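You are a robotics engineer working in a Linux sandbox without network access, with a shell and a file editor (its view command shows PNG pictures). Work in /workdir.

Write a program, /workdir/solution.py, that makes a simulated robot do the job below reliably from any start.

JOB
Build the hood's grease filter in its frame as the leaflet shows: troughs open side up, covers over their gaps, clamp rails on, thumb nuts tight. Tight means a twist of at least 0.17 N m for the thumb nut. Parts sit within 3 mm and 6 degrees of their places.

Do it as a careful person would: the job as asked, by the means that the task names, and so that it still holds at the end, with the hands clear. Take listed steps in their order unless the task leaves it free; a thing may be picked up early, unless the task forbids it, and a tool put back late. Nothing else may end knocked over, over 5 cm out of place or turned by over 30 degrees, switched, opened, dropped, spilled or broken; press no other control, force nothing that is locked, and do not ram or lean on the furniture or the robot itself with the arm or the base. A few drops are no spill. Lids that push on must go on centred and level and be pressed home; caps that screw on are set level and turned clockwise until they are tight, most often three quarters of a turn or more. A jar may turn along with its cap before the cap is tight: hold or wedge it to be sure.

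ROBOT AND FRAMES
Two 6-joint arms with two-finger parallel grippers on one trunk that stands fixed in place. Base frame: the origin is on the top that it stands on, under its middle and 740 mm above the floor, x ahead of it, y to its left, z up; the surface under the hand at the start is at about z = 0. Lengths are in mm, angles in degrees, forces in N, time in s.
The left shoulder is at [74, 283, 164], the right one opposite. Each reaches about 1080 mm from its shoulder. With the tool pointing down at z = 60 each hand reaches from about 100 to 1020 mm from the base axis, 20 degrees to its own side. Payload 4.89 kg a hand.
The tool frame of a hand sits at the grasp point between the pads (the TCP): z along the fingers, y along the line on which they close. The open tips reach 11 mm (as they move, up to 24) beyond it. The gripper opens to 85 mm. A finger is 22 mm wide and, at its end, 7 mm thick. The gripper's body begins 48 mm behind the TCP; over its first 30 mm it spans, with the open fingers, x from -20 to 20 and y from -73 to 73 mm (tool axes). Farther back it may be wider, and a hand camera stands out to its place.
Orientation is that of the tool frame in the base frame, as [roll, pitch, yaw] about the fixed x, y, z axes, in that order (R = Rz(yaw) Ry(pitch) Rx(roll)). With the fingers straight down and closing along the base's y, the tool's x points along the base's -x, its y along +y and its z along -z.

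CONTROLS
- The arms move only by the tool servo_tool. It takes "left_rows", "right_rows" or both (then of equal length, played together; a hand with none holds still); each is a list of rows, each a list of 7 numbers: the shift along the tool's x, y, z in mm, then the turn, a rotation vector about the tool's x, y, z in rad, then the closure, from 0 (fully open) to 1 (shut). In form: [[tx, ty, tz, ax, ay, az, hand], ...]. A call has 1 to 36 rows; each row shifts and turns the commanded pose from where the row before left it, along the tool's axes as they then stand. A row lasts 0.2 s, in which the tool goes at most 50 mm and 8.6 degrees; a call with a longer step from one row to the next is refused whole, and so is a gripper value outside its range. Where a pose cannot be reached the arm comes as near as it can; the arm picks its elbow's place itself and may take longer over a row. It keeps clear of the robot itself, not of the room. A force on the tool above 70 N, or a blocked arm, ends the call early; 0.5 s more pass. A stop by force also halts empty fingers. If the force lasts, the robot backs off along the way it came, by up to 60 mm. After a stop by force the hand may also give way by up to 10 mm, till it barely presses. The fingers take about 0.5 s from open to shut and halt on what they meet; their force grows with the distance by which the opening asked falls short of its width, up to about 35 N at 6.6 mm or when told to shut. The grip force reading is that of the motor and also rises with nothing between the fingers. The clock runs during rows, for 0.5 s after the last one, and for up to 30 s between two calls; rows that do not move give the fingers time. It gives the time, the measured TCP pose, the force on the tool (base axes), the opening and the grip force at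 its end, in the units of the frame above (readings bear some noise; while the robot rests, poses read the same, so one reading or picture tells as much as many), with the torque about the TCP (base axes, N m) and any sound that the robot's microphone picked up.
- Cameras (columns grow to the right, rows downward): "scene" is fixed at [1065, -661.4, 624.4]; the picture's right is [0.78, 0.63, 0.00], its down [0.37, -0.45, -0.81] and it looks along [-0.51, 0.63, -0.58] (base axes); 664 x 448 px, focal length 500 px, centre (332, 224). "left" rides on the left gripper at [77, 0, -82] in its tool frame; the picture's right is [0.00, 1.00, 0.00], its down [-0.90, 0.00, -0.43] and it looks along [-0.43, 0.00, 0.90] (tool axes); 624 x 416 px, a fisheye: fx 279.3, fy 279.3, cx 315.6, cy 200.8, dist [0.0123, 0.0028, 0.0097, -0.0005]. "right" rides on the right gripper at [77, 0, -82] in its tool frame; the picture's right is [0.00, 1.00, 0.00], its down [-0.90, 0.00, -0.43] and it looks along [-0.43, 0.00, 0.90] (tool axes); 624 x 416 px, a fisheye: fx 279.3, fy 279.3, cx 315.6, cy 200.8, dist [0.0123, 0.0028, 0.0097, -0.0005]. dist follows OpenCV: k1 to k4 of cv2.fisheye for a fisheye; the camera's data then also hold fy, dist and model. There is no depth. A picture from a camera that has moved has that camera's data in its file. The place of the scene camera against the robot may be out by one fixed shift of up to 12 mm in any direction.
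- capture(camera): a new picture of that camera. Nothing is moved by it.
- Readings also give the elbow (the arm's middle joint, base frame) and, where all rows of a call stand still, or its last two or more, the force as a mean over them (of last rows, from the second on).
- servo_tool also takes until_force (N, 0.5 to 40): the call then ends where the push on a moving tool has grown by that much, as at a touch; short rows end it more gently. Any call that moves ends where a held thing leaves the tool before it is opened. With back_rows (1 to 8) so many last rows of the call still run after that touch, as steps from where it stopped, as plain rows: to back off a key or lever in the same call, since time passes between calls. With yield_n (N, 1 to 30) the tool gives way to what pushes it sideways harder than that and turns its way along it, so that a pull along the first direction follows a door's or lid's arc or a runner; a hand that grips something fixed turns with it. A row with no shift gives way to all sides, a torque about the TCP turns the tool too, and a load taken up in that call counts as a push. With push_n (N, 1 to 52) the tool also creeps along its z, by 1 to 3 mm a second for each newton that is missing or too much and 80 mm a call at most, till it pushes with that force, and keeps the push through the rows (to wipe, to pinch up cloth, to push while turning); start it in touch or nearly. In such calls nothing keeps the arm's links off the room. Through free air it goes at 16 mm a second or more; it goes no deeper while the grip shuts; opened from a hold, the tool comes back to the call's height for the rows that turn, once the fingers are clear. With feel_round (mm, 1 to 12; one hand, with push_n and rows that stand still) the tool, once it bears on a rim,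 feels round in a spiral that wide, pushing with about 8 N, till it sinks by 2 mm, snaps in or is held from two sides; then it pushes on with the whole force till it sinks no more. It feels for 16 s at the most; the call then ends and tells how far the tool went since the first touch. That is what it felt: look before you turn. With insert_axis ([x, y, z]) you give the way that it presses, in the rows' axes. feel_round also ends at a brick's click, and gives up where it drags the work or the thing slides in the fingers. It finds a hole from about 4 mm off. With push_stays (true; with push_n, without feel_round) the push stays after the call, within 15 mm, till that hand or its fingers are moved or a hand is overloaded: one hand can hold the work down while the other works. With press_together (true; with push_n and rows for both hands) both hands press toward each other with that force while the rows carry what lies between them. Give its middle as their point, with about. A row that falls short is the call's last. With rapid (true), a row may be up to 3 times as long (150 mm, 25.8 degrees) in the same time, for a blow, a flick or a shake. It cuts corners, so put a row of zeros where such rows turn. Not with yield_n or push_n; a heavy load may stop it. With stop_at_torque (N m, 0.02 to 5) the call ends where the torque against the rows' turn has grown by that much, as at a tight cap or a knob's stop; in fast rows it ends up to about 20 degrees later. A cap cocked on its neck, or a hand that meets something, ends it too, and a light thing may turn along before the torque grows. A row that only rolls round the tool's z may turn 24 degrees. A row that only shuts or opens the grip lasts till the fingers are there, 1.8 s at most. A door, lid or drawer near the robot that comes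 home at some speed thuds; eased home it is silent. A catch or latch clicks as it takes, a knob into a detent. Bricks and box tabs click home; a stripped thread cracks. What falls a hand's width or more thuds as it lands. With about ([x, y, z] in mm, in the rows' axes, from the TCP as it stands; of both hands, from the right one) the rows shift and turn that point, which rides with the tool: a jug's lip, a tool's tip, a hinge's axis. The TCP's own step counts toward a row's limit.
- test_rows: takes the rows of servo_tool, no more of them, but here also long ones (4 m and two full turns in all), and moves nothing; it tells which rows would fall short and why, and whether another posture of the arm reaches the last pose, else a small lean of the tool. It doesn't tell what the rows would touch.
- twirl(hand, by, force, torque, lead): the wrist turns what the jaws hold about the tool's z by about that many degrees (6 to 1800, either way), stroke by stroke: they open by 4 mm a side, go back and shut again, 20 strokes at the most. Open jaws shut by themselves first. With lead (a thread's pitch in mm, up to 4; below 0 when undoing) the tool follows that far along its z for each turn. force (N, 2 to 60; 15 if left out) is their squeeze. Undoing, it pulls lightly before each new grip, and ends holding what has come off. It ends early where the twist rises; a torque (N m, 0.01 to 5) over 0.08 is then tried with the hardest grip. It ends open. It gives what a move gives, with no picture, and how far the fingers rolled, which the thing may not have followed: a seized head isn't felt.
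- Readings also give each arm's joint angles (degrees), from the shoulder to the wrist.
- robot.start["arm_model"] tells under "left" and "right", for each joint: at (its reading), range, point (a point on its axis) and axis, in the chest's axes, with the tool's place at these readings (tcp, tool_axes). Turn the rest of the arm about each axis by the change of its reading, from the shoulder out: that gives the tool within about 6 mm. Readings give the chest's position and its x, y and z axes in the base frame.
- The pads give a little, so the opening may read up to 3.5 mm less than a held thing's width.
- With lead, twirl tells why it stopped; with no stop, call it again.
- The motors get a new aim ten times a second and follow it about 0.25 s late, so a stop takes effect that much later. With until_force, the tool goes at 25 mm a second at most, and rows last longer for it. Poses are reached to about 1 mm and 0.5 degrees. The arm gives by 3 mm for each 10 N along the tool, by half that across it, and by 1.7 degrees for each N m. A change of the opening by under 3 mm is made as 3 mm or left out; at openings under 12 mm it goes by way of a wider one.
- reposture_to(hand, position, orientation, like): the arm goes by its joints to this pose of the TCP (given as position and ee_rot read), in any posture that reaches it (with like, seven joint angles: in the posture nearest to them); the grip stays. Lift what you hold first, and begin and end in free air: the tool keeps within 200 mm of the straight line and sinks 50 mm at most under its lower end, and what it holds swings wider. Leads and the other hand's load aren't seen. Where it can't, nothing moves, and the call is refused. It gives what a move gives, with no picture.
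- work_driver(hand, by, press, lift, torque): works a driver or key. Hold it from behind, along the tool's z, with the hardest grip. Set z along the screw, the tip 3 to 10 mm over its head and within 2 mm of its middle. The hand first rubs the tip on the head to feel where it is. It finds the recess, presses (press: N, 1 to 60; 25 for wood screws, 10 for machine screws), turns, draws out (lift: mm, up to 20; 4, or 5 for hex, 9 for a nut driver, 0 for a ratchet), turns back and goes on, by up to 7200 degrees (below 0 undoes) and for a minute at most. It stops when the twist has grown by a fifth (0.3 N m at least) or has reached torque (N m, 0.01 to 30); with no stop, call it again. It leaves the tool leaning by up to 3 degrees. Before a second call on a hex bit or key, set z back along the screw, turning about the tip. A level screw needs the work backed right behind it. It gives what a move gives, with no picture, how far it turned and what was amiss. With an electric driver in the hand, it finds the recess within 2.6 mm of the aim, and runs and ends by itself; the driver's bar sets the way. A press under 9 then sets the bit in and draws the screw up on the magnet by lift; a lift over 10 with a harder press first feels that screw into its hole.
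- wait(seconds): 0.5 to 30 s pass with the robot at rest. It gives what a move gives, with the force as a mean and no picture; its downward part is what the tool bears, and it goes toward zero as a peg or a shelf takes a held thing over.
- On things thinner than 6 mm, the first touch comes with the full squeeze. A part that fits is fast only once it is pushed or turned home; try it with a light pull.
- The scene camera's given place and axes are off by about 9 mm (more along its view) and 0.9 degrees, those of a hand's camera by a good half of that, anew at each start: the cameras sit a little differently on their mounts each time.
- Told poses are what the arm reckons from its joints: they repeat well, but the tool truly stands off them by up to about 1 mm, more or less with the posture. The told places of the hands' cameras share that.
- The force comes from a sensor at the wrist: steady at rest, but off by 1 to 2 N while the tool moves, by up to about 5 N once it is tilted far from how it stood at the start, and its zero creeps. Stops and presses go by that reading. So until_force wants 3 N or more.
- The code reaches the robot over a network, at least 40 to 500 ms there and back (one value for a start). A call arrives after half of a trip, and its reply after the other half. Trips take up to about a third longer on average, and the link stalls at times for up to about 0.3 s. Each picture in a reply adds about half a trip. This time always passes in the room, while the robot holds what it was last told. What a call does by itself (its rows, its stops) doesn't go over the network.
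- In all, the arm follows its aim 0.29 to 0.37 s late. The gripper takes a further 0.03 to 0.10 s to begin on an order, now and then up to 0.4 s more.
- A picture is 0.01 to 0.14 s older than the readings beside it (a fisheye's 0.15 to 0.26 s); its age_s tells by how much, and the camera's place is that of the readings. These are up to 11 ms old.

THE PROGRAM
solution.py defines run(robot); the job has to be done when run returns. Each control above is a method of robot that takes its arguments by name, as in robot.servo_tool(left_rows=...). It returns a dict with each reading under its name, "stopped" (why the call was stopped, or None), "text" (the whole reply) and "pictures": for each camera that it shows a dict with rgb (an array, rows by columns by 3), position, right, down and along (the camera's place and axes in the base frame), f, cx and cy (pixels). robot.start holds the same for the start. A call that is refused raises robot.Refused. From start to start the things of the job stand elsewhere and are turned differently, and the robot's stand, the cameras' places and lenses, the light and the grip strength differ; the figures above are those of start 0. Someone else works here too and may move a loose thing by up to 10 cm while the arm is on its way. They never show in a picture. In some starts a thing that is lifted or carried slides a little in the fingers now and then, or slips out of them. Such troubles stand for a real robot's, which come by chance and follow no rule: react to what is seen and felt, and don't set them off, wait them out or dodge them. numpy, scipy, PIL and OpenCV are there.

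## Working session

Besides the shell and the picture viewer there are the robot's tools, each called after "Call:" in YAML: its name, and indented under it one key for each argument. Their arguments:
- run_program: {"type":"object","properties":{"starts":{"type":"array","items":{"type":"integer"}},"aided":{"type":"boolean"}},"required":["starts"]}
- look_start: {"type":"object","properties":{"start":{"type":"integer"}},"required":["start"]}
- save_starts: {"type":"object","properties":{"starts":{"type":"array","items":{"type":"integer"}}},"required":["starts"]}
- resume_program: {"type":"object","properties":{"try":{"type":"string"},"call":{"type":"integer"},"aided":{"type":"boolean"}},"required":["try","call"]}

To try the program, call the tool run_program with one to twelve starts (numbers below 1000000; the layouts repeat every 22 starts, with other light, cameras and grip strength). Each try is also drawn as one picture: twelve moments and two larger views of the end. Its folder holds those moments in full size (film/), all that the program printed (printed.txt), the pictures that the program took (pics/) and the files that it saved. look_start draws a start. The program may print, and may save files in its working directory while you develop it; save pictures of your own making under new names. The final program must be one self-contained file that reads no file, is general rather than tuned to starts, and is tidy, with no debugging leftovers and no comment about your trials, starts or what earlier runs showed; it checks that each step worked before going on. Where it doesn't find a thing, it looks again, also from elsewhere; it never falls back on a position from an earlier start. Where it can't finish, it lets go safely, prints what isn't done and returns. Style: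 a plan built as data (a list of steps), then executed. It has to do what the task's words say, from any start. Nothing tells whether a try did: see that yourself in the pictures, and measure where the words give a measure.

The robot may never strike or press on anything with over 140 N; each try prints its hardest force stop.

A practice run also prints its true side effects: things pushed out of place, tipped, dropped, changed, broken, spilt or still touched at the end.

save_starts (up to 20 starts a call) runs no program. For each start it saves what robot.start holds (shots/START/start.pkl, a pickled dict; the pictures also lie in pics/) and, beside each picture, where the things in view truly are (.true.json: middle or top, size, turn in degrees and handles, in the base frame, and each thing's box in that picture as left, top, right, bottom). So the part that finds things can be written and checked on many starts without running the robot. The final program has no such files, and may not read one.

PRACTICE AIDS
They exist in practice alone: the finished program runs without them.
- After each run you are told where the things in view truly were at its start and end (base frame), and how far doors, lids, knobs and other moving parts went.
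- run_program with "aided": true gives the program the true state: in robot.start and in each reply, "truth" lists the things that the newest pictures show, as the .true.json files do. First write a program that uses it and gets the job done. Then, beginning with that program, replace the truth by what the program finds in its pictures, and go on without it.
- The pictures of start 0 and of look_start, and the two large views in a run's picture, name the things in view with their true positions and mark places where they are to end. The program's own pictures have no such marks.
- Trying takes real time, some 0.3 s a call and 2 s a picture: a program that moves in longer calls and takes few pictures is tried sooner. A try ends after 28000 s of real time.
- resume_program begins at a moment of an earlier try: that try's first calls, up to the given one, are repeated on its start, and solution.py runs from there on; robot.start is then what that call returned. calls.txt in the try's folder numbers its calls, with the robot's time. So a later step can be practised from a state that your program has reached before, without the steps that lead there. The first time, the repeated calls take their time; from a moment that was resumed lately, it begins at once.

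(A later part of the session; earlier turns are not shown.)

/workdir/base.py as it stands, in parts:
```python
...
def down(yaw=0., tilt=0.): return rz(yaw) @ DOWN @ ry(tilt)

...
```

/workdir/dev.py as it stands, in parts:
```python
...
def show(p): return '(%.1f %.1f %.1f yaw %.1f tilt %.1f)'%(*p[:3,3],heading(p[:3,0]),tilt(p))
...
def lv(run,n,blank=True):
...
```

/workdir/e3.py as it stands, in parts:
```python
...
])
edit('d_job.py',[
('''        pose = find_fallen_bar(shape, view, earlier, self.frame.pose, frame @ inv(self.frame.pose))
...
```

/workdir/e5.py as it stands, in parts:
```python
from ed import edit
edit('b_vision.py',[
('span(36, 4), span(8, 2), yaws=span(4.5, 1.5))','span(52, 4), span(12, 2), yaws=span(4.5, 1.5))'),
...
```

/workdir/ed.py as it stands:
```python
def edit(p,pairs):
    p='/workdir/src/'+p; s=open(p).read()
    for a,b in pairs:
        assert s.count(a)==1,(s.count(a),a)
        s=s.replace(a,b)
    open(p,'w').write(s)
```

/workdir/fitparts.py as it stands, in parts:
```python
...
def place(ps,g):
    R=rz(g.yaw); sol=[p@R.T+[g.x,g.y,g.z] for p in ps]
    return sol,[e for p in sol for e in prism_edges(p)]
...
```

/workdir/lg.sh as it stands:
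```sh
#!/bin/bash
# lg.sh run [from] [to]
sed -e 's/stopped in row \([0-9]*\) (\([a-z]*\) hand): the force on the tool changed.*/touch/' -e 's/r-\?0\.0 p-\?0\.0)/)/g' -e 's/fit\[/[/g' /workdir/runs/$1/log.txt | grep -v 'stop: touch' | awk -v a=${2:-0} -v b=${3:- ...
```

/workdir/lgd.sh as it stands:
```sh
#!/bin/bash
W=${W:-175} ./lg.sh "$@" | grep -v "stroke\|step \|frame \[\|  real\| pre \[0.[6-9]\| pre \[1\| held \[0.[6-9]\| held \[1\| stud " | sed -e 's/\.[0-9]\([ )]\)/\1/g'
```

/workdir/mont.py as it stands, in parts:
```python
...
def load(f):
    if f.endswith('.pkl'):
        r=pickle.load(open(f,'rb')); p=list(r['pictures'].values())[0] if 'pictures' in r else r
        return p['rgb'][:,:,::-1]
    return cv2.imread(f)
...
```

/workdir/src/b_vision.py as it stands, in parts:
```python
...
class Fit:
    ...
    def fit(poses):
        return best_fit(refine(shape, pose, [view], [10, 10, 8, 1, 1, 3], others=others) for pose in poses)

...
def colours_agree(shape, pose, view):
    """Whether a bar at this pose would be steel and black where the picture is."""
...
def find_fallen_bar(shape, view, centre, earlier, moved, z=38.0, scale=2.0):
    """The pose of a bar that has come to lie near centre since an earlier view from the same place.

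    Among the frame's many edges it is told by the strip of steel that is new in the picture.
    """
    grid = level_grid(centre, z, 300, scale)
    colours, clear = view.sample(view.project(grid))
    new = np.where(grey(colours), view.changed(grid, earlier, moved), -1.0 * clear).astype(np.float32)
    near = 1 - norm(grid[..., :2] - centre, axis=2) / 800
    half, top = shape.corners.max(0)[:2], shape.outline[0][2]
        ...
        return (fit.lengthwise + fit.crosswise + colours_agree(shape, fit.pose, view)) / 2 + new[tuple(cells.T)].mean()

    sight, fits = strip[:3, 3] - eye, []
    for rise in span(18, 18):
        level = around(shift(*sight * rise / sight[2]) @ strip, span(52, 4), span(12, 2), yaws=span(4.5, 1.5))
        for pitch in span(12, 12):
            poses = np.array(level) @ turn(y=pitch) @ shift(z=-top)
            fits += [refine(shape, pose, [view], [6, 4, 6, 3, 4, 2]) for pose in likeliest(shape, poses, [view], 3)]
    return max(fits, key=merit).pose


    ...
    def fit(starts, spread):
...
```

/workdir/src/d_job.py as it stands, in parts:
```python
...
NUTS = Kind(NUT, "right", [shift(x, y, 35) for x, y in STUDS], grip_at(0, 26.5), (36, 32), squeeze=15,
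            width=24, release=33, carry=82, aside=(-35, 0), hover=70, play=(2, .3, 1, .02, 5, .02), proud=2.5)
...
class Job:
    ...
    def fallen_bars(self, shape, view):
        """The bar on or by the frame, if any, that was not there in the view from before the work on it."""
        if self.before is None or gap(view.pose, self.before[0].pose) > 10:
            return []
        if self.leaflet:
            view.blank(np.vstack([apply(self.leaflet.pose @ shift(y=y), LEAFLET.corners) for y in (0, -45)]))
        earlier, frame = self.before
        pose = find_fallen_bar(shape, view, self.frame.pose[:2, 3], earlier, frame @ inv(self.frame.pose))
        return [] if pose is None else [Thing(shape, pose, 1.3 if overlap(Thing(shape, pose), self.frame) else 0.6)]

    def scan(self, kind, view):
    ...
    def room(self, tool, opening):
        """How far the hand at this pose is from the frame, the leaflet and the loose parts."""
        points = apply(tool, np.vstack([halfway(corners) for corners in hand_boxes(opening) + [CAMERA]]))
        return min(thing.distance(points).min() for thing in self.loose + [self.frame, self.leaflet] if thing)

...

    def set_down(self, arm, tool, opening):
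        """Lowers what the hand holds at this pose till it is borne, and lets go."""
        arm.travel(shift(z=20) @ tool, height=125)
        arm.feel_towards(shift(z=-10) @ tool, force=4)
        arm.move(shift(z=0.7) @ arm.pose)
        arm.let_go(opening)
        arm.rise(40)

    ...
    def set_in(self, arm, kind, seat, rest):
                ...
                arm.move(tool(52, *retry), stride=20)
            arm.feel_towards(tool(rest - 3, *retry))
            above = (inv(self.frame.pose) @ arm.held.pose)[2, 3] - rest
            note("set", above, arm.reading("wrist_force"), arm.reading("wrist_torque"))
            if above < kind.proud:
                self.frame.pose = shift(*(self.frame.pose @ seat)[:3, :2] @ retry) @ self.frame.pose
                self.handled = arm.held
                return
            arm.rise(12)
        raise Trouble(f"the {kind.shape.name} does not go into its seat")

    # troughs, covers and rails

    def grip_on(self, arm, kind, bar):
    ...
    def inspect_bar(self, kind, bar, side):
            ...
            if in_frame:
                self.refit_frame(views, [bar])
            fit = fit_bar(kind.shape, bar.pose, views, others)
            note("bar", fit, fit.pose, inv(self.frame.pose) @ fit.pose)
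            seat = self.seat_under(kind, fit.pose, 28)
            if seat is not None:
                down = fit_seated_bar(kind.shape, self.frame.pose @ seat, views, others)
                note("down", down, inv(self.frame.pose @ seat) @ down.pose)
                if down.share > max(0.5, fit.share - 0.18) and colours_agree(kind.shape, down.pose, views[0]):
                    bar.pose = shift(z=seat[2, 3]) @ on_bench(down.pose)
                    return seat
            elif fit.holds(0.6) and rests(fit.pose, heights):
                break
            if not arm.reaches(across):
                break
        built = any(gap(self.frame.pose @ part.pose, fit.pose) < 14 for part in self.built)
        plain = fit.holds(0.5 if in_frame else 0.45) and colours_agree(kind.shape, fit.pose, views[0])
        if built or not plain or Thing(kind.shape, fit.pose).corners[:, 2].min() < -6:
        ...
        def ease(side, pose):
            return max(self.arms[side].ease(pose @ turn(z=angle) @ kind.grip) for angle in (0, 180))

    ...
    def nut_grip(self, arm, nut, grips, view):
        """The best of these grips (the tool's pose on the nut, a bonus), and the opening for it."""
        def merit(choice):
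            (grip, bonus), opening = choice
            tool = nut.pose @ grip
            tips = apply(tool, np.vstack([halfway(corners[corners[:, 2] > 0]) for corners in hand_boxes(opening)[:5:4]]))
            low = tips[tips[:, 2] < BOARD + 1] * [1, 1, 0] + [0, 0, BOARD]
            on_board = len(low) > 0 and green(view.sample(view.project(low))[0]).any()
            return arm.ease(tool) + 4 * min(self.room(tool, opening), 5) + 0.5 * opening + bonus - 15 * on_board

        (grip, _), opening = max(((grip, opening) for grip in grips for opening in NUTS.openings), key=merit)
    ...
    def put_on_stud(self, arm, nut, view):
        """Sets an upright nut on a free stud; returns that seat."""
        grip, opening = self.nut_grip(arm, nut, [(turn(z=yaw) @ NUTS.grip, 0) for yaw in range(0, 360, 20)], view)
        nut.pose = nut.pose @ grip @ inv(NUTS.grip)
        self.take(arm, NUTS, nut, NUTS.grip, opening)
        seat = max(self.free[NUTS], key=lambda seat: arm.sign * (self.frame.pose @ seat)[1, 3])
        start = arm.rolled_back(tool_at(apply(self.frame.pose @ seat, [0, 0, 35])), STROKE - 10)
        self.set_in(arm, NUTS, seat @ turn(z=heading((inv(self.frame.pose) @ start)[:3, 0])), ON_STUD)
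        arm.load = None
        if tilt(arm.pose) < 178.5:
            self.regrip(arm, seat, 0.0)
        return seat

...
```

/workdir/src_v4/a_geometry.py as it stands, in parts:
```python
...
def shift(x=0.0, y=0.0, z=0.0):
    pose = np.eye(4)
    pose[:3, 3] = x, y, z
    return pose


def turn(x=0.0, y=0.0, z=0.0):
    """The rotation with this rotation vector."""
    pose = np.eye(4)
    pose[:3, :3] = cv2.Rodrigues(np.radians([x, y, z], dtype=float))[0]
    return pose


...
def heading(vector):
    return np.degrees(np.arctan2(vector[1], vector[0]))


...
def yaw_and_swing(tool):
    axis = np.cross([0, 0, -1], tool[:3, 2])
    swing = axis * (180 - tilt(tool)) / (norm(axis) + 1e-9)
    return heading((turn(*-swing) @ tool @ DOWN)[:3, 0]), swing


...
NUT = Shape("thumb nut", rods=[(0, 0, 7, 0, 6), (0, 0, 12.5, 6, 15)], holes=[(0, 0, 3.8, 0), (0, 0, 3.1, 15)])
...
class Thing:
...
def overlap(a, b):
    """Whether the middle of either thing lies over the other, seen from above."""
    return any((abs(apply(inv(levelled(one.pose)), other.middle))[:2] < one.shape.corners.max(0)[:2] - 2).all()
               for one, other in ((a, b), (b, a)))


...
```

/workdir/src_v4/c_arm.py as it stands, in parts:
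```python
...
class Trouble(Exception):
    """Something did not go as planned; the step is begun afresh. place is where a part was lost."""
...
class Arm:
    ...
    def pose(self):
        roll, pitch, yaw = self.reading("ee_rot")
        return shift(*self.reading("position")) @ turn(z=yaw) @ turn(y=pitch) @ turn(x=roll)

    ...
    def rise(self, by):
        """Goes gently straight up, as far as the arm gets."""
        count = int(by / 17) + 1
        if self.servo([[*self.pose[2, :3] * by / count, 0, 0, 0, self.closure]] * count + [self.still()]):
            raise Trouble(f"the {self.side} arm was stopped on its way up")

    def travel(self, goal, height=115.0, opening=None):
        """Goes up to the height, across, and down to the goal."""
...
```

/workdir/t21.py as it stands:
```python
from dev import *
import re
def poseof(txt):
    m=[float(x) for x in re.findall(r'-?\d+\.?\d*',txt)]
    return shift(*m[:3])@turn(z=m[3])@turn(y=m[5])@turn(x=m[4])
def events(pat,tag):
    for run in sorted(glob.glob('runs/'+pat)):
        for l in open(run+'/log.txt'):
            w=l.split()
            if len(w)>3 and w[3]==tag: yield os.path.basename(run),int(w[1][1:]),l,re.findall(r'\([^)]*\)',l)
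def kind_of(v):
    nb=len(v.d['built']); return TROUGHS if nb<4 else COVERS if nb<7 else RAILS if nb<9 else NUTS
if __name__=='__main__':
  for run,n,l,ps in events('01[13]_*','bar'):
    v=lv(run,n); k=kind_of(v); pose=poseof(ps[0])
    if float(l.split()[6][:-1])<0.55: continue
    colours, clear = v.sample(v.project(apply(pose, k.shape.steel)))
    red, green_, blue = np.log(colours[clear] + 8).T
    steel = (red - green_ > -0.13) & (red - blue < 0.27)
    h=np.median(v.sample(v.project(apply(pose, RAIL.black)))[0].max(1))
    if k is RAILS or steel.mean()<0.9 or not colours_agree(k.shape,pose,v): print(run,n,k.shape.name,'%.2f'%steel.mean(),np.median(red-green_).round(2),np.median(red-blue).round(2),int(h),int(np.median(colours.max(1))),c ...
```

```bash
cd /workdir && ./lgd.sh 017_start1141 130 200; echo; for s in 1102 1107 1117 1125; do echo == $s; grep -h "TROUBLE\|INJECT\|stop:" runs/017_start$s/log.txt | cut -c1-130; done
```

```text
c134 p39 t241 bar [0.98 1.00 0.98] (358 14 4 y84 ) (0 89 4 y-0 )
c134 p39 t241 down [0.99 1.00 0.99] (0 -0 1 y-0 r-0 p-0)
c134 p39 t241 DONE trough 4
c139 p41 t252 scan cover(372 314 8 y89 )1.00 cover(438 314 8 y89 r0 p-0)1.00 cover(503 314 8 y89 )1.00 clamp(636 313 7 y89 r-0 p-0)0.90
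c141 p42 t256 bar [0.87 1.00 0.90] (374 315 5 y89 r0 p-3) (301 99 5 y4 r0 p-3)
c143 p43 t260 bar [0.61 0.99 0.70] (372 314 8 y89 ) (300 100 7 y4 )
c145 p44 t270 pre [0.41 1.00 0.52] (-0 1 0 y-0 )
c150 p44 t277 grip 0.95 39.90
c159 p46 t293 set 0.12 [0.0, 0.1, 1.2] [0.05, 0.02, 0.03]
c164 p47 t299 bar [0.94 0.83 0.92] (507 3 15 y85 ) (1 -60 15 y-0 )
c164 p47 t299 down [0.98 0.83 0.94] (-0 0 0 y-0 )
c164 p47 t299 DONE cover 1
c168 p49 t307 bar [0.85 1.00 0.89] (440 315 5 y89 r0 p-3) (306 33 5 y4 r0 p-3)
c170 p50 t312 bar [0.84 0.25 0.69] (440 314 2 y89 ) (305 33 3 y4 )
c170 p50 t312 TROUBLE no cover lies where one was seen
c172 p51 t320 scan
c174 p52 t324 scan cover(438 314 8 y89 )1.00 cover(504 314 8 y89 )1.00 clamp(636 313 7 y89 r-0 p-0)0.92 clamp(570 314 7 y89 r0 p-0)0.83
c176 p53 t328 bar [0.75 1.00 0.81] (506 314 8 y90 ) (311 -31 8 y4 )
c183 p54 t338 grip 0.58 39.90
c186 p54 t346 INJECT cover 0.90 (456 99 90 y92 r-179 p0) (92 -0 90 y7 r-179 p0)
c186 p54 t346 TROUBLE the cover has left the left hand
c190 p55 t352 scan clamp(571 314 7 y89 r0 p-0)0.86
c192 p56 t355 scan cover(570 149 19 y177 r1 p6)0.65
c194 p57 t360 bar [0.57 0.78 0.63] (573 157 9 y179 ) (160 -112 9 y94 )
c196 p58 t367 pre [0.56 0.00 0.45] (0 0 0 y0 )
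c196 p58 t367 TROUBLE the cover is not where it was
c200 p59 t376 scan clamp(571 314 7 y89 r0 p-0)0.88 clamp(637 315 7 y90 r0 p-1)0.83

== 1102
c38 p13 t67   stop: stopped in row 11 (right hand): the force on the tool changed by as much as was asked; the commanded pose now 
c58 p17 t95 INJECT trough 0.46 (458.6 -35.9 90.3 y88.2 r-179.9 p0.4) (-46.2 10.5 89.5 y-0.5 r-179.9 p0.4)
c58 p17 t95 TROUBLE the trough has left the right hand
c80 p23 t129   stop: stopped in row 11 (right hand): the force on the tool changed by as much as was asked; the commanded pose now
c105 p30 t165   stop: stopped in row 11 (right hand): the force on the tool changed by as much as was asked; the commanded pose no
c131 p36 t202   stop: stopped in row 11 (right hand): the force on the tool changed by as much as was asked; the commanded pose no
c161 p44 t257   stop: stopped in row 8 (left hand): the force on the tool changed by as much as was asked; the commanded pose now 
c179 p48 t281 INJECT cover 0.31 (452.4 222.8 92.8 y-155.6 r179.9 p0.3) (213.0 21.8 92.5 y115.4 r179.9 p0.3)
c179 p48 t281 TROUBLE the cover has left the left hand
c190 p53 t306 TROUBLE the cover is not where it was
c236 p65 t380 INJECT cover 0.42 (459.9 195.7 93.4 y179.4 r179.9 p-0.3) (186.1 13.6 92.9 y90.4 r179.9 p-0.3)
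c236 p65 t380 TROUBLE the cover has left the left hand
c284 p78 t454   stop: stopped in row 7 (left hand): the force on the tool changed by as much as was asked; the commanded pose now 
c303 p82 t482   stop: stopped in row 7 (right hand): the force on the tool changed by as much as was asked; the commanded pose now
c324 p87 t514 INJECT clamp rail 0.93 (465.1 89.5 127.2 y178.6 r180.0 p0.2) (80.1 7.4 126.5 y89.9 r-180.0 p0.2)
c324 p87 t514 TROUBLE the clamp rail has left the left hand
c342 p96 t538 TROUBLE no clamp rail lies where one was seen
c364 p102 t574   stop: stopped in row 7 (left hand): the force on the tool changed by as much as was asked; the commanded pose now
c385 p108 t614 INJECT thumb nut 0.85 (538.7 -91.0 110.0 y-29.8 r179.9 p0.2) (-99.6 -69.9 109.5 y-118.7 r179.9 p0.2)
c385 p108 t614 TROUBLE the thumb nut has left the right hand
c409 p116 t659   stop: stopped in row 8 (right hand): the force on the tool changed by as much as was asked; the commanded pose no
c428 p119 t690   stop: stopped in row 9 (right hand): the force on the tool changed by as much as was asked; the commanded pose no
c452 p124 t724   stop: stopped in row 4 (right hand): the force on the tool changed by as much as was asked; the commanded pose no
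c466 p127 t747 INJECT thumb nut 0.31 (614.1 -295.1 109.8 y-127.4 r-179.8 p0.0) (-301.8 -151.2 109.0 y143.9 r-179.8 p-0.0)
c466 p127 t747 TROUBLE the thumb nut has left the right hand
c487 p133 t791   stop: stopped in row 8 (right hand): the force on the tool changed by as much as was asked; the commanded pose no
c511 p138 t827   stop: stopped in row 4 (right hand): the force on the tool changed by as much as was asked; the commanded pose no
== 1107
c32 p13 t70   stop: stopped in row 11 (right hand): the force on the tool changed by as much as was asked; the commanded pose now 
c55 p19 t110   stop: stopped in row 11 (right hand): the force on the tool changed by as much as was asked; the commanded pose now
c79 p25 t151   stop: stopped in row 11 (right hand): the force on the tool changed by as much as was asked; the commanded pose now
c99 p29 t184 INJECT trough 0.49 (477.4 -45.4 90.8 y93.5 r-179.8 p0.1) (-54.4 49.0 90.3 y0.5 r-179.8 p0.1)
c99 p29 t184 TROUBLE the trough has left the right hand
c108 p33 t203 TROUBLE no trough lies where one was seen
c130 p40 t264   stop: stopped in row 11 (right hand): the force on the tool changed by as much as was asked; the commanded pose no
c144 p45 t290 TROUBLE the cover is not where it was
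c158 p49 t315   stop: stopped in row 6 (left hand): the force on the tool changed by as much as was asked; the commanded pose now 
c163 p49 t323 INJECT cover 0.50 (537.7 49.5 99.9 y-87.2 r-179.8 p0.3) (37.6 -16.7 99.9 y179.7 r-179.8 p0.3)
c163 p49 t323 TROUBLE the cover has left the left hand
c187 p56 t373   stop: stopped in row 8 (left hand): the force on the tool changed by as much as was asked; the commanded pose now 
c201 p61 t395 TROUBLE no cover lies where one was seen
c219 p67 t428 TROUBLE the cover is not well in the fingers
c229 p71 t448 TROUBLE no cover lies where one was seen
c273 p85 t541 INJECT cover 0.46 (482.7 192.4 93.0 y-177.4 r-179.8 p-0.1) (182.4 29.9 92.5 y89.5 r-179.8 p-0.1)
c273 p85 t541 TROUBLE the cover has left the left hand
c317 p96 t624 INJECT clamp rail 0.57 (586.9 222.3 128.7 y-124.4 r179.9 p0.1) (207.0 -74.7 128.5 y142.5 r179.9 p0.1)
c317 p96 t624 TROUBLE the clamp rail has left the left hand
c341 p104 t678   stop: stopped in row 7 (left hand): the force on the tool changed by as much as was asked; the commanded pose now
c390 p117 t774 INJECT thumb nut 0.85 (423.9 -102.3 108.7 y-24.8 r-179.5 p-0.1) (-107.8 104.7 107.5 y-117.9 r-179.5 p-0.1)
c390 p117 t774 TROUBLE the thumb nut has left the right hand
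c416 p126 t822   stop: stopped in row 4 (right hand): the force on the tool changed by as much as was asked; the commanded pose no
c431 p129 t850 INJECT thumb nut 0.85 (593.4 -89.9 117.9 y-22.6 r179.7 p0.2) (-105.2 -64.3 116.8 y-115.7 r179.7 p0.2)
c431 p129 t850 TROUBLE the thumb nut has left the right hand
c461 p138 t902   stop: stopped in row 4 (right hand): the force on the tool changed by as much as was asked; the commanded pose no
== 1117
c35 p13 t82   stop: stopped in row 11 (right hand): the force on the tool changed by as much as was asked; the commanded pose now 
c61 p19 t136   stop: stopped in row 11 (right hand): the force on the tool changed by as much as was asked; the commanded pose now
c78 p23 t170 INJECT trough 0.75 (450.1 30.7 90.3 y86.1 r-179.8 p-0.1) (31.4 21.5 89.9 y0.5 r-179.8 p-0.1)
c78 p23 t170 TROUBLE the trough has left the right hand
c102 p30 t229   stop: stopped in row 11 (right hand): the force on the tool changed by as much as was asked; the commanded pose no
c123 p35 t268   stop: stopped in row 4 (right hand): the held thing left the tool; the commanded pose is now the measured one
c123 p35 t268 TROUBLE the trough has left the right hand
c143 p41 t310   stop: stopped in row 11 (right hand): the force on the tool changed by as much as was asked; the commanded pose no
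c165 p47 t362 INJECT cover 0.83 (534.8 76.9 92.4 y85.6 r-179.8 p0.1) (83.7 -59.3 92.0 y-0.0 r-179.8 p0.1)
c165 p47 t362 TROUBLE the cover has left the left hand
c188 p54 t410   stop: stopped in row 3 (left hand): the force on the tool changed by as much as was asked; the commanded pose now 
c195 p56 t420   stop: stopped in row 3 (left hand): the force on the tool changed by as much as was asked; the commanded pose now 
c204 p58 t434   stop: stopped in row 4 (left hand): the force on the tool changed by as much as was asked; the commanded pose now 
c212 p60 t447   stop: stopped in row 4 (left hand): the force on the tool changed by as much as was asked; the commanded pose now 
c221 p62 t461   stop: stopped in row 4 (left hand): the force on the tool changed by as much as was asked; the commanded pose now 
c229 p64 t474   stop: stopped in row 5 (left hand): the force on the tool changed by as much as was asked; the commanded pose now 
c237 p66 t487   stop: stopped in row 5 (left hand): the force on the tool changed by as much as was asked; the commanded pose now 
c238 p66 t488 TROUBLE the cover does not go into its seat
c241 p66 t501   stop: stopped in row 9 (left hand): the force on the tool changed by as much as was asked; the commanded pose now 
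c268 p73 t565   stop: stopped in row 5 (left hand): the force on the tool changed by as much as was asked; the commanded pose now 
c277 p75 t580   stop: stopped in row 8 (left hand): the force on the tool changed by as much as was asked; the commanded pose now 
c300 p81 t626   stop: stopped in row 6 (left hand): the force on the tool changed by as much as was asked; the commanded pose now 
c306 p83 t636   stop: stopped in row 8 (left hand): the force on the tool changed by as much as was asked; the commanded pose now 
c315 p86 t653 TROUBLE no cover lies where one was seen
c333 p91 t699 INJECT cover 0.52 (454.4 182.8 92.9 y165.4 r-180.0 p-0.2) (184.1 28.1 92.9 y79.7 r180.0 p-0.2)
c333 p91 t699 TROUBLE the cover has left the left hand
c350 p97 t733   stop: stopped in row 8 (left hand): the force on the tool changed by as much as was asked; the commanded pose now 
c373 p104 t777   stop: stopped in row 7 (left hand): the force on the tool changed by as much as was asked; the commanded pose now
c394 p108 t817   stop: stopped in row 7 (right hand): the force on the tool changed by as much as was asked; the commanded pose no
c419 p116 t865 INJECT clamp rail 0.64 (513.1 150.8 127.8 y151.8 r-179.8 p0.1) (155.5 -32.5 127.6 y66.1 r-179.8 p0.1)
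c419 p116 t865 TROUBLE the clamp rail has left the left hand
c443 p123 t920   stop: stopped in row 7 (left hand): the force on the tool changed by as much as was asked; the commanded pose now
c465 p129 t971   stop: stopped in row 3 (right hand): the held thing left the tool; the commanded pose is now the measured one
c465 p129 t971 TROUBLE the thumb nut has left the right hand
c487 p135 t1020   stop: stopped in row 9 (right hand): the force on the tool changed by as much as was asked; the commanded pose n
c503 p138 t1056   stop: stopped in row 9 (right hand): the force on the tool changed by as much as was asked; the commanded pose n
c520 p141 t1090 INJECT thumb nut 0.50 (498.6 -187.0 108.6 y-70.0 r-179.8 p0.2) (-181.7 -43.7 108.6 y-155.7 r-179.8 p0.2)
c520 p141 t1090 TROUBLE the thumb nut has left the right hand
== 1125
c33 p13 t65   stop: stopped in row 11 (right hand): the force on the tool changed by as much as was asked; the commanded pose now 
c54 p19 t101   stop: stopped in row 11 (right hand): the force on the tool changed by as much as was asked; the commanded pose now
c75 p25 t133   stop: stopped in row 11 (right hand): the force on the tool changed by as much as was asked; the commanded pose now
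c95 p29 t162 INJECT trough 0.72 (373.3 -122.4 90.9 y159.6 r179.8 p0.3) (67.2 126.2 90.4 y-15.5 r179.8 p0.3)
c95 p29 t162 TROUBLE the trough has left the right hand
c118 p36 t208   stop: stopped in row 11 (right hand): the force on the tool changed by as much as was asked; the commanded pose no
c167 p48 t292 INJECT cover 0.49 (488.4 127.4 92.0 y125.1 r-179.6 p-0.4) (-27.1 -133.6 91.3 y-49.9 r-179.6 p-0.4)
c167 p48 t292 TROUBLE the cover has left the left hand
c189 p55 t336   stop: stopped in row 8 (left hand): the force on the tool changed by as much as was asked; the commanded pose now 
c210 p60 t382 INJECT cover 0.76 (522.7 1.0 91.9 y51.8 r180.0 p-0.1) (-72.4 -12.2 91.5 y-123.2 r-180.0 p-0.1)
c210 p60 t382 TROUBLE the cover has left the left hand
c234 p67 t431   stop: stopped in row 8 (left hand): the force on the tool changed by as much as was asked; the commanded pose now 
c252 p72 t463 INJECT clamp rail 0.64 (597.3 196.7 126.8 y-96.7 r179.9 p-0.0) (-130.2 -213.9 126.4 y88.3 r179.9 p-0.0)
c252 p72 t463 TROUBLE the clamp rail has left the left hand
c269 p78 t493   stop: stopped in row 7 (left hand): the force on the tool changed by as much as was asked; the commanded pose now 
c320 p91 t582   stop: stopped in row 7 (left hand): the force on the tool changed by as much as was asked; the commanded pose now 
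c343 p97 t626 INJECT thumb nut 0.78 (552.9 -110.0 109.4 y-37.8 r-179.8 p0.3) (-112.9 96.5 108.3 y147.1 r-179.8 p0.3)
c343 p97 t626 TROUBLE the thumb nut has left the right hand
c368 p104 t668   stop: stopped in row 4 (right hand): the force on the tool changed by as much as was asked; the commanded pose no
c380 p106 t683 TROUBLE the thumb nut that was seen is tight already
c397 p110 t714 INJECT thumb nut 0.65 (404.6 -155.6 120.1 y-95.3 r-179.1 p-1.8) (33.3 155.9 120.1 y89.5 r-179.1 p-1.8)
c397 p110 t714 TROUBLE the thumb nut has left the right hand
c422 p117 t751   stop: stopped in row 4 (right hand): the force on the tool changed by as much as was asked; the commanded pose no
```

```bash
cd /workdir && cat > e6.py <<'E'
from ed import edit
edit('b_vision.py',[
('"""The pose of a bar that has come to lie near centre since an earlier view from the same place.','"""The bar, if any, that has come to lie near centre since an earlier view from the same place.'),
('    return max(fits, key=merit).pose\n','    return Thing(shape, max(fits, key=merit).pose, 0.55 + share)\n'),
])
edit('d_job.py',[
('''        pose = find_fallen_bar(shape, view, self.frame.pose[:2, 3], earlier, frame @ inv(self.frame.pose))
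        return [] if pose is None else [Thing(shape, pose, 1.3 if overlap(Thing(shape, pose), self.frame) else 0.6)]
''','''        bar = find_fallen_bar(shape, view, self.frame.pose[:2, 3], earlier, frame @ inv(self.frame.pose))
        if bar is None:
            return []
        return [bar if overlap(bar, self.frame) else Thing(shape, bar.pose, 0.6)]
'''),
('''                if down.share > max(0.5, fit.share - 0.18) and colours_agree(kind.shape, down.pose, views[0]):
''','''                as_good = down.share > max(0.5, fit.share - 0.18) and down.lengthwise > fit.lengthwise - 0.25
                if as_good and colours_agree(kind.shape, down.pose, views[0]):
'''),
('''            arm.rise(12)
        raise Trouble(f"the {kind.shape.name} does not go into its seat")
''','''            arm.rise(12)
            if rest + above > (34.5 if sunk else 51.5):
                raise Trouble(f"something lies on the seat of the {kind.shape.name}")
        raise Trouble(f"the {kind.shape.name} does not go into its seat")
'''),
('''    def set_down(self, arm, tool, opening):
        """Lowers what the hand holds at this pose till it is borne, and lets go."""
        arm.travel(shift(z=20) @ tool, height=125)
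''','''    def set_down(self, arm, tool, opening):
        """Lowers what the hand holds at this pose till it is borne, and lets go."""
        arm.travel(shift(z=20) @ tool, height=125 if arm.load.shape is NUT else 170)
'''),
('''            return arm.ease(tool) + 4 * min(self.room(tool, opening), 5) + 0.5 * opening + bonus - 15 * on_board
''','''            # Nothing but the nut may come between the closing fingers.
            clamped = min(self.room(tool @ shift(z=-5), width) for width in (NUTS.width + 3, opening)) < 0
            return (arm.ease(tool) + 4 * min(self.room(tool, opening), 5) + 0.5 * opening + bonus
                    - 15 * on_board - 40 * clamped)
'''),
])
E
python3 e6.py; python3 chk.py; cat t7.py | head -20; cat > t51.py <<'E'
from t21 import *
from t7 import r
import dev; dev.note=lambda *a:None
v=lv('017_start1113',106); j=Job(r); j.frame=v.frame; arm=j.arms['right']
for p in (poseof('(593 -75 15 y180 r0 p-7)'),poseof('(592 -76 15 y-88 r-7 p-1)')):
  nut=Thing(NUT,p)
  g,o=j.nut_grip(arm,nut,[(turn(z=yaw) @ NUTS.grip, 0) for yaw in range(0, 360, 20)],v)
  print(show(inv(v.frame.pose)@nut.pose@g),o)
  for yaw in range(0,180,20):
    tool=nut.pose@turn(z=yaw)@NUTS.grip
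    print(round(heading((inv(v.frame.pose)@tool)[:3,1])),[round(j.room(tool,w),1) for w in (36,32)],[round(j.room(tool@shift(z=-5),w),1) for w in (36,32,27)])
E
python3 t51.py
```

```text
undefined {}
attrs set()
unused ['curve', '__getattr__']
long [1588, 1597, 1598, 1624, 1631, 1644, 1646]
from dev import *
class R: pass
st=pickle.load(open('shots/6/start.pkl','rb')); r=R(); r.start=st
A={s:Arm(r,s,dict(st)) for s in ('left','right')}
def P(x,z=None):
    c=x['centre']; return shift(c[0],c[1],x['foot_top_z'][0] if z is None else z)@turn(z=x['yaw'])
def layout(s):
    out={}
    for x in truth(s): out.setdefault(x['name'],[]).append(x)
    lf=out.get('leaflet'); L=None
    if lf:
        x=lf[0]; yaw=(x['yaw']%180); L=shift(*x['centre'][:2],0)@turn(z=yaw)@shift(0,-85,0)
    return out,L
if __name__=='__main__':
  for s in range(22):
    out,L=layout(s); F=P(out['filter frame'][0],0)
    for a in A.values(): a.leaflet=L
    def q(a,t):
        x=A[a].angles_for(t); return (np.nan,np.nan) if x is None else (x[0],A[a].leaflet_room(x))
    txt='L%d %s'%(s, 'no leaflet' if L is None else 'lf(%.0f %.0f %.0f)'%(L[0,3],L[1,3],heading(L[:3,0])))
(-72.6 -118.8 41.3 yaw 92.0 tilt 173.0) 36
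2 [np.float64(-0.9), np.float64(-1.3)] [np.float64(1.0), np.float64(1.1), np.float64(1.2)]
22 [np.float64(-1.8), np.float64(-2.1)] [np.float64(-1.8), np.float64(-1.6), np.float64(-1.9)]
42 [np.float64(-1.6), np.float64(-2.0)] [np.float64(-1.7), np.float64(-1.9), np.float64(-1.8)]
62 [np.float64(-1.8), np.float64(-2.1)] [np.float64(-1.2), np.float64(-1.5), np.float64(-2.0)]
82 [np.float64(-1.4), np.float64(-1.9)] [np.float64(-0.8), np.float64(-1.4), np.float64(-2.1)]
102 [np.float64(-1.8), np.float64(-2.1)] [np.float64(-1.8), np.float64(-1.5), np.float64(-1.9)]
122 [np.float64(-1.9), np.float64(-1.6)] [np.float64(-1.8), np.float64(-2.0), np.float64(-1.6)]
142 [np.float64(-2.0), np.float64(-1.7)] [np.float64(-1.4), np.float64(-1.9), np.float64(-1.2)]
162 [np.float64(-1.7), np.float64(-2.0)] [np.float64(-1.3), np.float64(-1.7), np.float64(-1.8)]
(-73.1 -117.8 41.3 yaw 83.8 tilt 172.9) 32
94 [np.float64(-1.5), np.float64(-2.0)] [np.float64(-0.9), np.float64(-2.0), np.float64(-1.8)]
114 [np.float64(-2.0), np.float64(-1.7)] [np.float64(-1.6), np.float64(-1.9), np.float64(-1.8)]
134 [np.float64(-1.2), np.float64(-2.0)] [np.float64(-1.8), np.float64(-1.4), np.float64(-1.8)]
154 [np.float64(-1.8), np.float64(-1.8)] [np.float64(-1.8), np.float64(-1.5), np.float64(-1.8)]
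174 [np.float64(-1.5), np.float64(-1.9)] [np.float64(-0.1), np.float64(0.3), np.float64(0.8)]
-166 [np.float64(-1.8), np.float64(-1.9)] [np.float64(-2.1), np.float64(-1.9), np.float64(-1.8)]
-146 [np.float64(-0.8), np.float64(-1.8)] [np.float64(-1.1), np.float64(-1.2), np.float64(-2.1)]
-126 [np.float64(-2.0), np.float64(-1.6)] [np.float64(-2.0), np.float64(-2.1), np.float64(-1.2)]
-106 [np.float64(-1.9), np.float64(-1.7)] [np.float64(-1.3), np.float64(-2.1), np.float64(-2.0)]
```

```bash
cd /workdir && cat > e7.py <<'E'
from ed import edit
edit('d_job.py',[
('for width in (NUTS.width + 3, opening)) < 0\n','for width in (NUTS.width + 3, opening)) < -0.3\n'),
('for yaw in range(0, 360, 20)], view)','for yaw in range(0, 360, 10)], view)'),
])
E
python3 e7.py; python3 t51.py | grep tilt; ls runs/015_start1105 | grep -v "pkl" ; cat > t52.py <<'E'
from t21 import *
for run in sorted(glob.glob('runs/01[357]_*')):
    last=None; first=None; s=''
    for f in sorted(glob.glob(run+'/v*.pkl')):
        d=pickle.load(open(f,'rb'))
        for t in d['truth'] or []:
            if t['name']=='leaflet':
                c=np.r_[t['centre'],t['yaw']]
                if first is None: first=c
                if last is not None and norm(c-last)>3: s+=' [v%s nb%d: %s]'%(f[-7:-4],len(d['built']),(c-first).round().astype(int).tolist())
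                last=c
    print(run[5:],'L%d'%(int(run.split('start')[1])%22),first,s)
E
python3 t52.py
```

```text
(-72.6 -118.8 41.3 yaw 92.0 tilt 173.0) 36
(-73.1 -117.8 41.3 yaw 83.8 tilt 172.9) 36
calls.txt
film
film.png
log.txt
pics
printed.txt
solution.py
013_start115 L5 [190.  68. 133.  95.]  [v036 nb4: [22, 10, 0, -6]] [v058 nb8: [30, 12, 0, -9]]
013_start118 L8 [178. 117. 133.  89.]  [v006 nb0: [10, -1, 0, -2]] [v036 nb4: [26, 1, 0, -6]] [v051 nb7: [32, 3, 0, -7]] [v056 nb8: [35, 3, 0, -8]]
013_start121 L11 [210.  59. 133.  85.] 
013_start122 L12 [185.  81. 133.  92.]  [v038 nb4: [3, 1, 0, -1]] [v039 nb4: [8, 3, 0, -2]] [v047 nb5: [13, 5, 0, -3]] [v055 nb6: [28, 12, 0, -7]] [v057 nb6: [35, -4, 0, -8]]
013_start125 L15 [187.  37. 133.  85.]  [v077 nb8: [2, -11, 0, 0]] [v113 nb10: [-38, 5, 0, -3]]
013_start131 L21 [181. -61. 133.  88.]  [v012 nb0: [6, -3, 0, 2]] [v013 nb0: [10, -4, 0, 3]] [v028 nb2: [17, -6, 0, 5]] [v111 nb10: [-13, -4, 0, -1]] [v114 nb10: [-3, -9, 0, 1]] [v130 nb10: [2, -16, 0, 7]] [v138 nb10: [6, -18, 0, 8]] [v151 nb10: [13, -17, 0, 10]]
015_start1100 L0 [182.  70. 133.  83.]  [v055 nb7: [4, 1, 0, -1]]
015_start1103 L3 [179.  67. 133.  91.]  [v050 nb6: [6, 2, 0, -2]] [v056 nb7: [24, 8, 0, -6]]
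015_start1105 L5 [190.  68. 133.  95.]  [v039 nb4: [22, 10, 0, -6]] [v065 nb8: [30, 12, 0, -9]]
015_start1106 L6 [175.  45. 133.  90.]  [v047 nb5: [5, 1, 0, -1]] [v059 nb7: [9, 2, 0, -3]] [v069 nb8: [12, -10, 0, -2]]
015_start1109 L9 [187. -10. 133.  91.]  [v104 nb9: [29, 31, 0, 5]]
015_start1110 L10 [185. -19. 133.  91.]  [v094 nb11: [12, -2, 0, 3]]
015_start1111 L11 [210.  59. 133.  85.] 
015_start1112 L12 [185.  81. 133.  92.]  [v035 nb4: [3, 2, 0, -1]] [v036 nb4: [8, 3, 0, -2]] [v056 nb7: [23, 8, 0, -6]]
015_start1114 L14 [184. -24. 133.  92.]  [v074 nb9: [2, 3, 0, 0]] [v085 nb10: [4, 10, 0, 0]] [v100 nb11: [7, 10, 0, 1]]
015_start1116 L16 [173. -18. 133.  92.]  [v078 nb9: [41, 47, 0, 5]]
015_start1118 L18 [159. -20. 133.  90.]  [v026 nb2: [31, -6, 0, 8]]
015_start1119 L19 [177.  46. 133.  89.] 
017_start1101 L1 [191.  -6. 133.  83.] 
017_start1102 L2 [201. -51. 133.  95.]  [v129 nb10: [7, 4, 0, 1]]
017_start1104 L4 [182. -16. 133.  84.]  [v041 nb3: [20, -2, 0, 5]]
017_start1107 L7 [175.  71. 133.  90.]  [v086 nb6: [6, 2, 0, -2]] [v097 nb7: [20, 6, 0, -6]]
017_start1108 L8 [178. 117. 133.  89.]  [v040 nb4: [24, -1, 0, -5]] [v069 nb7: [30, 0, 0, -6]] [v075 nb8: [36, 1, 0, -8]]
017_start1113 L13 [203.  -6. 133.  93.] 
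017_start1115 L15 [187.  37. 133.  85.]  [v083 nb5: [8, 3, 0, -2]]
017_start1117 L17 [179. -17. 133.  89.]  [v131 nb9: [3, 6, 0, 0]]
017_start1120 L20 [190.  16. 133.  99.] 
017_start1121 L21 [176. -59. 133.  87.]  [v006 nb0: [5, -1, 0, 1]] [v010 nb0: [12, -4, 0, 3]] [v011 nb0: [15, -5, 0, 4]] [v018 nb1: [23, -7, 0, 6]]
017_start1125 L3 [179.  67. 133.  91.]  [v061 nb6: [5, 2, 0, -1]] [v073 nb7: [23, 7, 0, -6]]
017_start1141 L19 [177.  46. 133.  89.]  [v093 nb6: [24, 10, 0, -6]] [v106 nb6: [20, 8, 0, -6]] [v120 nb6: [22, 9, 0, -6]] [v122 nb6: [15, 6, 0, -6]] [v123 nb6: [11, 5, 0, -5]] [v129 nb6: [19, 8, 0, -7]]
```

```bash
cd /workdir && grep -n " p7[3-9] " runs/015_start1116/log.txt | cut -c1-220; echo; grep -n " p10[0-5] " runs/015_start1109/log.txt | cut -c1-220; cat > t53.py <<'E'
from t21 import *
for run,rng in (('015_start1116',range(70,82)),('015_start1109',range(98,108))):
  for n in rng:
    v=lv(run,n); print(run,n,v.d['side'],v.d['tool'][:3,3].round(),np.round(yaw_and_swing(v.d['tool'])[0]),[(t['centre'],t['yaw']) for t in v.truth if t['name']=='leaflet'])
E
python3 t53.py
```

```text
147:c271 p73 t509 leaflet (269.6 -15.5 0.0 y91.4 r0.0 p0.0)
148:c271 p73 t509 DONE second look at the leaflet
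150:c273 p74 t517 scan thumb(668.5 -299.1 4.5 y0.0 r0.0 p0.0)0.99 thumb(644.5 -351.6 4.5 y0.0 r0.0 p0.0)0.96 thumb(650.5 47.4 4.5 y0.0 r0.0 p0.0)0.87
151:c277 p76 t523 nut [651.3, 48.42, 9.6] 0.23 fit[0.98 0.83 0.87] (651.0 48.7 0.6 y90.3 r-0.9 p-0.2)
152:c279 p77 t528 pre fit[0.64 0.68 0.67] (-0.2 -0.2 0.0 y0.0 r0.0 p0.0)
153:c284 p77 t535 grip 0.45 24.80
154:c287 p78 t541 held fit[0.75 0.93 0.90] (0.0 -0.8 0.4 y0.0 r0.0 p-0.0)
155:c287 p78 t541 frame fit[0.69 0.74 0.73] (1.3 -1.0 -0.2 y-0.2 r-0.0 p-0.0)
156:c289 p79 t543 held fit[1.00 0.95 0.96] (0.3 -0.2 0.4 y0.0 r0.0 p0.1)
157:c289 p79 t543 frame fit[0.73 0.72 0.72] (-0.0 0.1 -0.0 y0.0 r-0.0 p-0.0)
158:c289 p79 t543 stud fit[0.50 0.83 0.75] (-0.0 -0.0 -0.0 y-0.0 r0.0 p-0.0)
159:c294 p79 t551   stop: stopped in row 4 (right hand): the force on the tool changed by as much as was asked; the commanded pose now lies on the row's line, as far along as the tool got
160:c294 p79 t551 set -0.60 [0.2, -0.2, -2.5] [0.07, -0.02, -0.01]
161:c295 p79 t554 stroke 289.40 False [-0.5, -0.7, -0.4] [0.02, -0.04, 0.05] 24.80
162:c300 p79 t566 stroke 589.30 False [-3.6, 1.1, 2.6] [0.04, -0.05, 0.03] 23.20
163:c305 p79 t577 stroke 889.60 False [0.9, 2.5, -0.3] [0.09, -0.03, 0.04] 24.80
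164:c309 p79 t587 stroke 1189.50 False [-1.0, -0.1, 2.2] [0.01, -0.01, 0.04] 24.80
165:c314 p79 t598 stroke 1489.40 False [0.4, 3.4, 1.4] [0.01, -0.05, 0.03] 23.20
166:c318 p79 t608 stroke 1789.40 False [1.4, 3.4, -0.3] [-0.01, -0.02, 0.04] 24.80
167:c325 p79 t623 stroke 2089.80 False [2.6, 3.1, -0.5] [0.05, 0.1, 0.04] 23.20
168:c330 p79 t633 stroke 2180.40 True [0.5, 0.5, -0.5] [-0.08, 0.05, 0.01] 24.40
169:c334 p79 t639 step 2183.40 0.35

186:c350 p100 t580 scan thumb(682.0 81.8 4.5 y0.0 r0.0 p0.0)1.00 thumb(655.0 -107.2 4.5 y0.0 r0.0 p0.0)0.99 thumb(673.0 -12.7 4.5 y0.0 r0.0 p0.0)0.92
187:c354 p102 t587 nut [681.41, 81.51, 14.21] 0.40 fit[0.76 0.81 0.79] (681.0 82.2 1.8 y0.0 r-0.4 p2.9)
188:c357 p103 t592 pre fit[0.75 0.58 0.63] (-1.0 -0.9 0.0 y0.0 r0.0 p-0.0)
189:c361 p103 t597 grip 1.00 24.50
190:c364 p104 t607 held fit[1.00 0.91 0.92] (-0.4 -0.6 0.4 y0.0 r0.0 p0.6)
191:c364 p104 t607 frame fit[0.79 0.65 0.70] (-1.0 0.8 0.3 y-0.2 r0.0 p-0.0)
192:c366 p105 t608 held fit[1.00 0.98 0.98] (-0.2 -0.2 -0.2 y-0.0 r0.0 p0.1)
193:c366 p105 t608 frame fit[0.72 0.69 0.70] (0.1 -0.1 0.3 y0.0 r-0.0 p0.0)
194:c366 p105 t608 stud fit[0.78 0.82 0.81] (0.1 0.7 0.0 y0.0 r-0.0 p0.0)
195:c368 p105 t611   stop: stopped in row 4 (right hand): the force on the tool changed by as much as was asked; the commanded pose now lies on the row's line, as far along as the tool got
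196:c368 p105 t611 set 4.04 [-0.2, 0.8, 0.7] [-0.11, -0.02, -0.01]
015_start1116 70 left [546.   8. 127.] 92.0 []
015_start1116 71 left [586.  13.  98.] 93.0 []
015_start1116 72 left [584.  11. 152.] 93.0 []
015_start1116 73 right [ 351. -150.  520.] 170.0 []
015_start1116 74 right [600.  -0. 280.] 0.0 []
015_start1116 75 right [650.  47. 104.] -25.0 []
015_start1116 76 right [650.  47. 105.] 55.0 []
015_start1116 77 right [651.  49.  47.] 60.0 []
015_start1116 78 right [314. -82. 111.] 172.0 [([214.0, 29.0, 133.0], 97.0)]
015_start1116 79 right [350. -87.  97.] 171.0 [([214.0, 29.0, 133.0], 97.0)]
015_start1116 80 right [349. -88. 105.] 175.0 [([214.0, 29.0, 133.0], 97.0)]
015_start1116 81 right [349. -88. 105.] 95.0 [([214.0, 29.0, 133.0], 97.0)]
015_start1109 98 left [477. 133. 152.] -0.0 [([187.0, -10.0, 133.0], 91.0)]
015_start1109 99 right [ 351. -150.  520.] 170.0 []
015_start1109 100 right [599.   2. 281.] 0.0 []
015_start1109 101 right [681.  83. 106.] 5.0 []
015_start1109 102 right [682.  82. 105.] -75.0 []
015_start1109 103 right [681.  82.  45.] -80.0 []
015_start1109 104 right [ 357. -102.  107.] 166.0 [([216.0, 21.0, 133.0], 96.0)]
015_start1109 105 right [ 390. -110.   98.] 166.0 [([216.0, 21.0, 133.0], 96.0)]
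015_start1109 106 right [ 390. -110.   98.] 166.0 [([216.0, 21.0, 133.0], 96.0)]
015_start1109 107 right [ 389. -110.  104.] 165.0 [([216.0, 21.0, 133.0], 96.0)]
```

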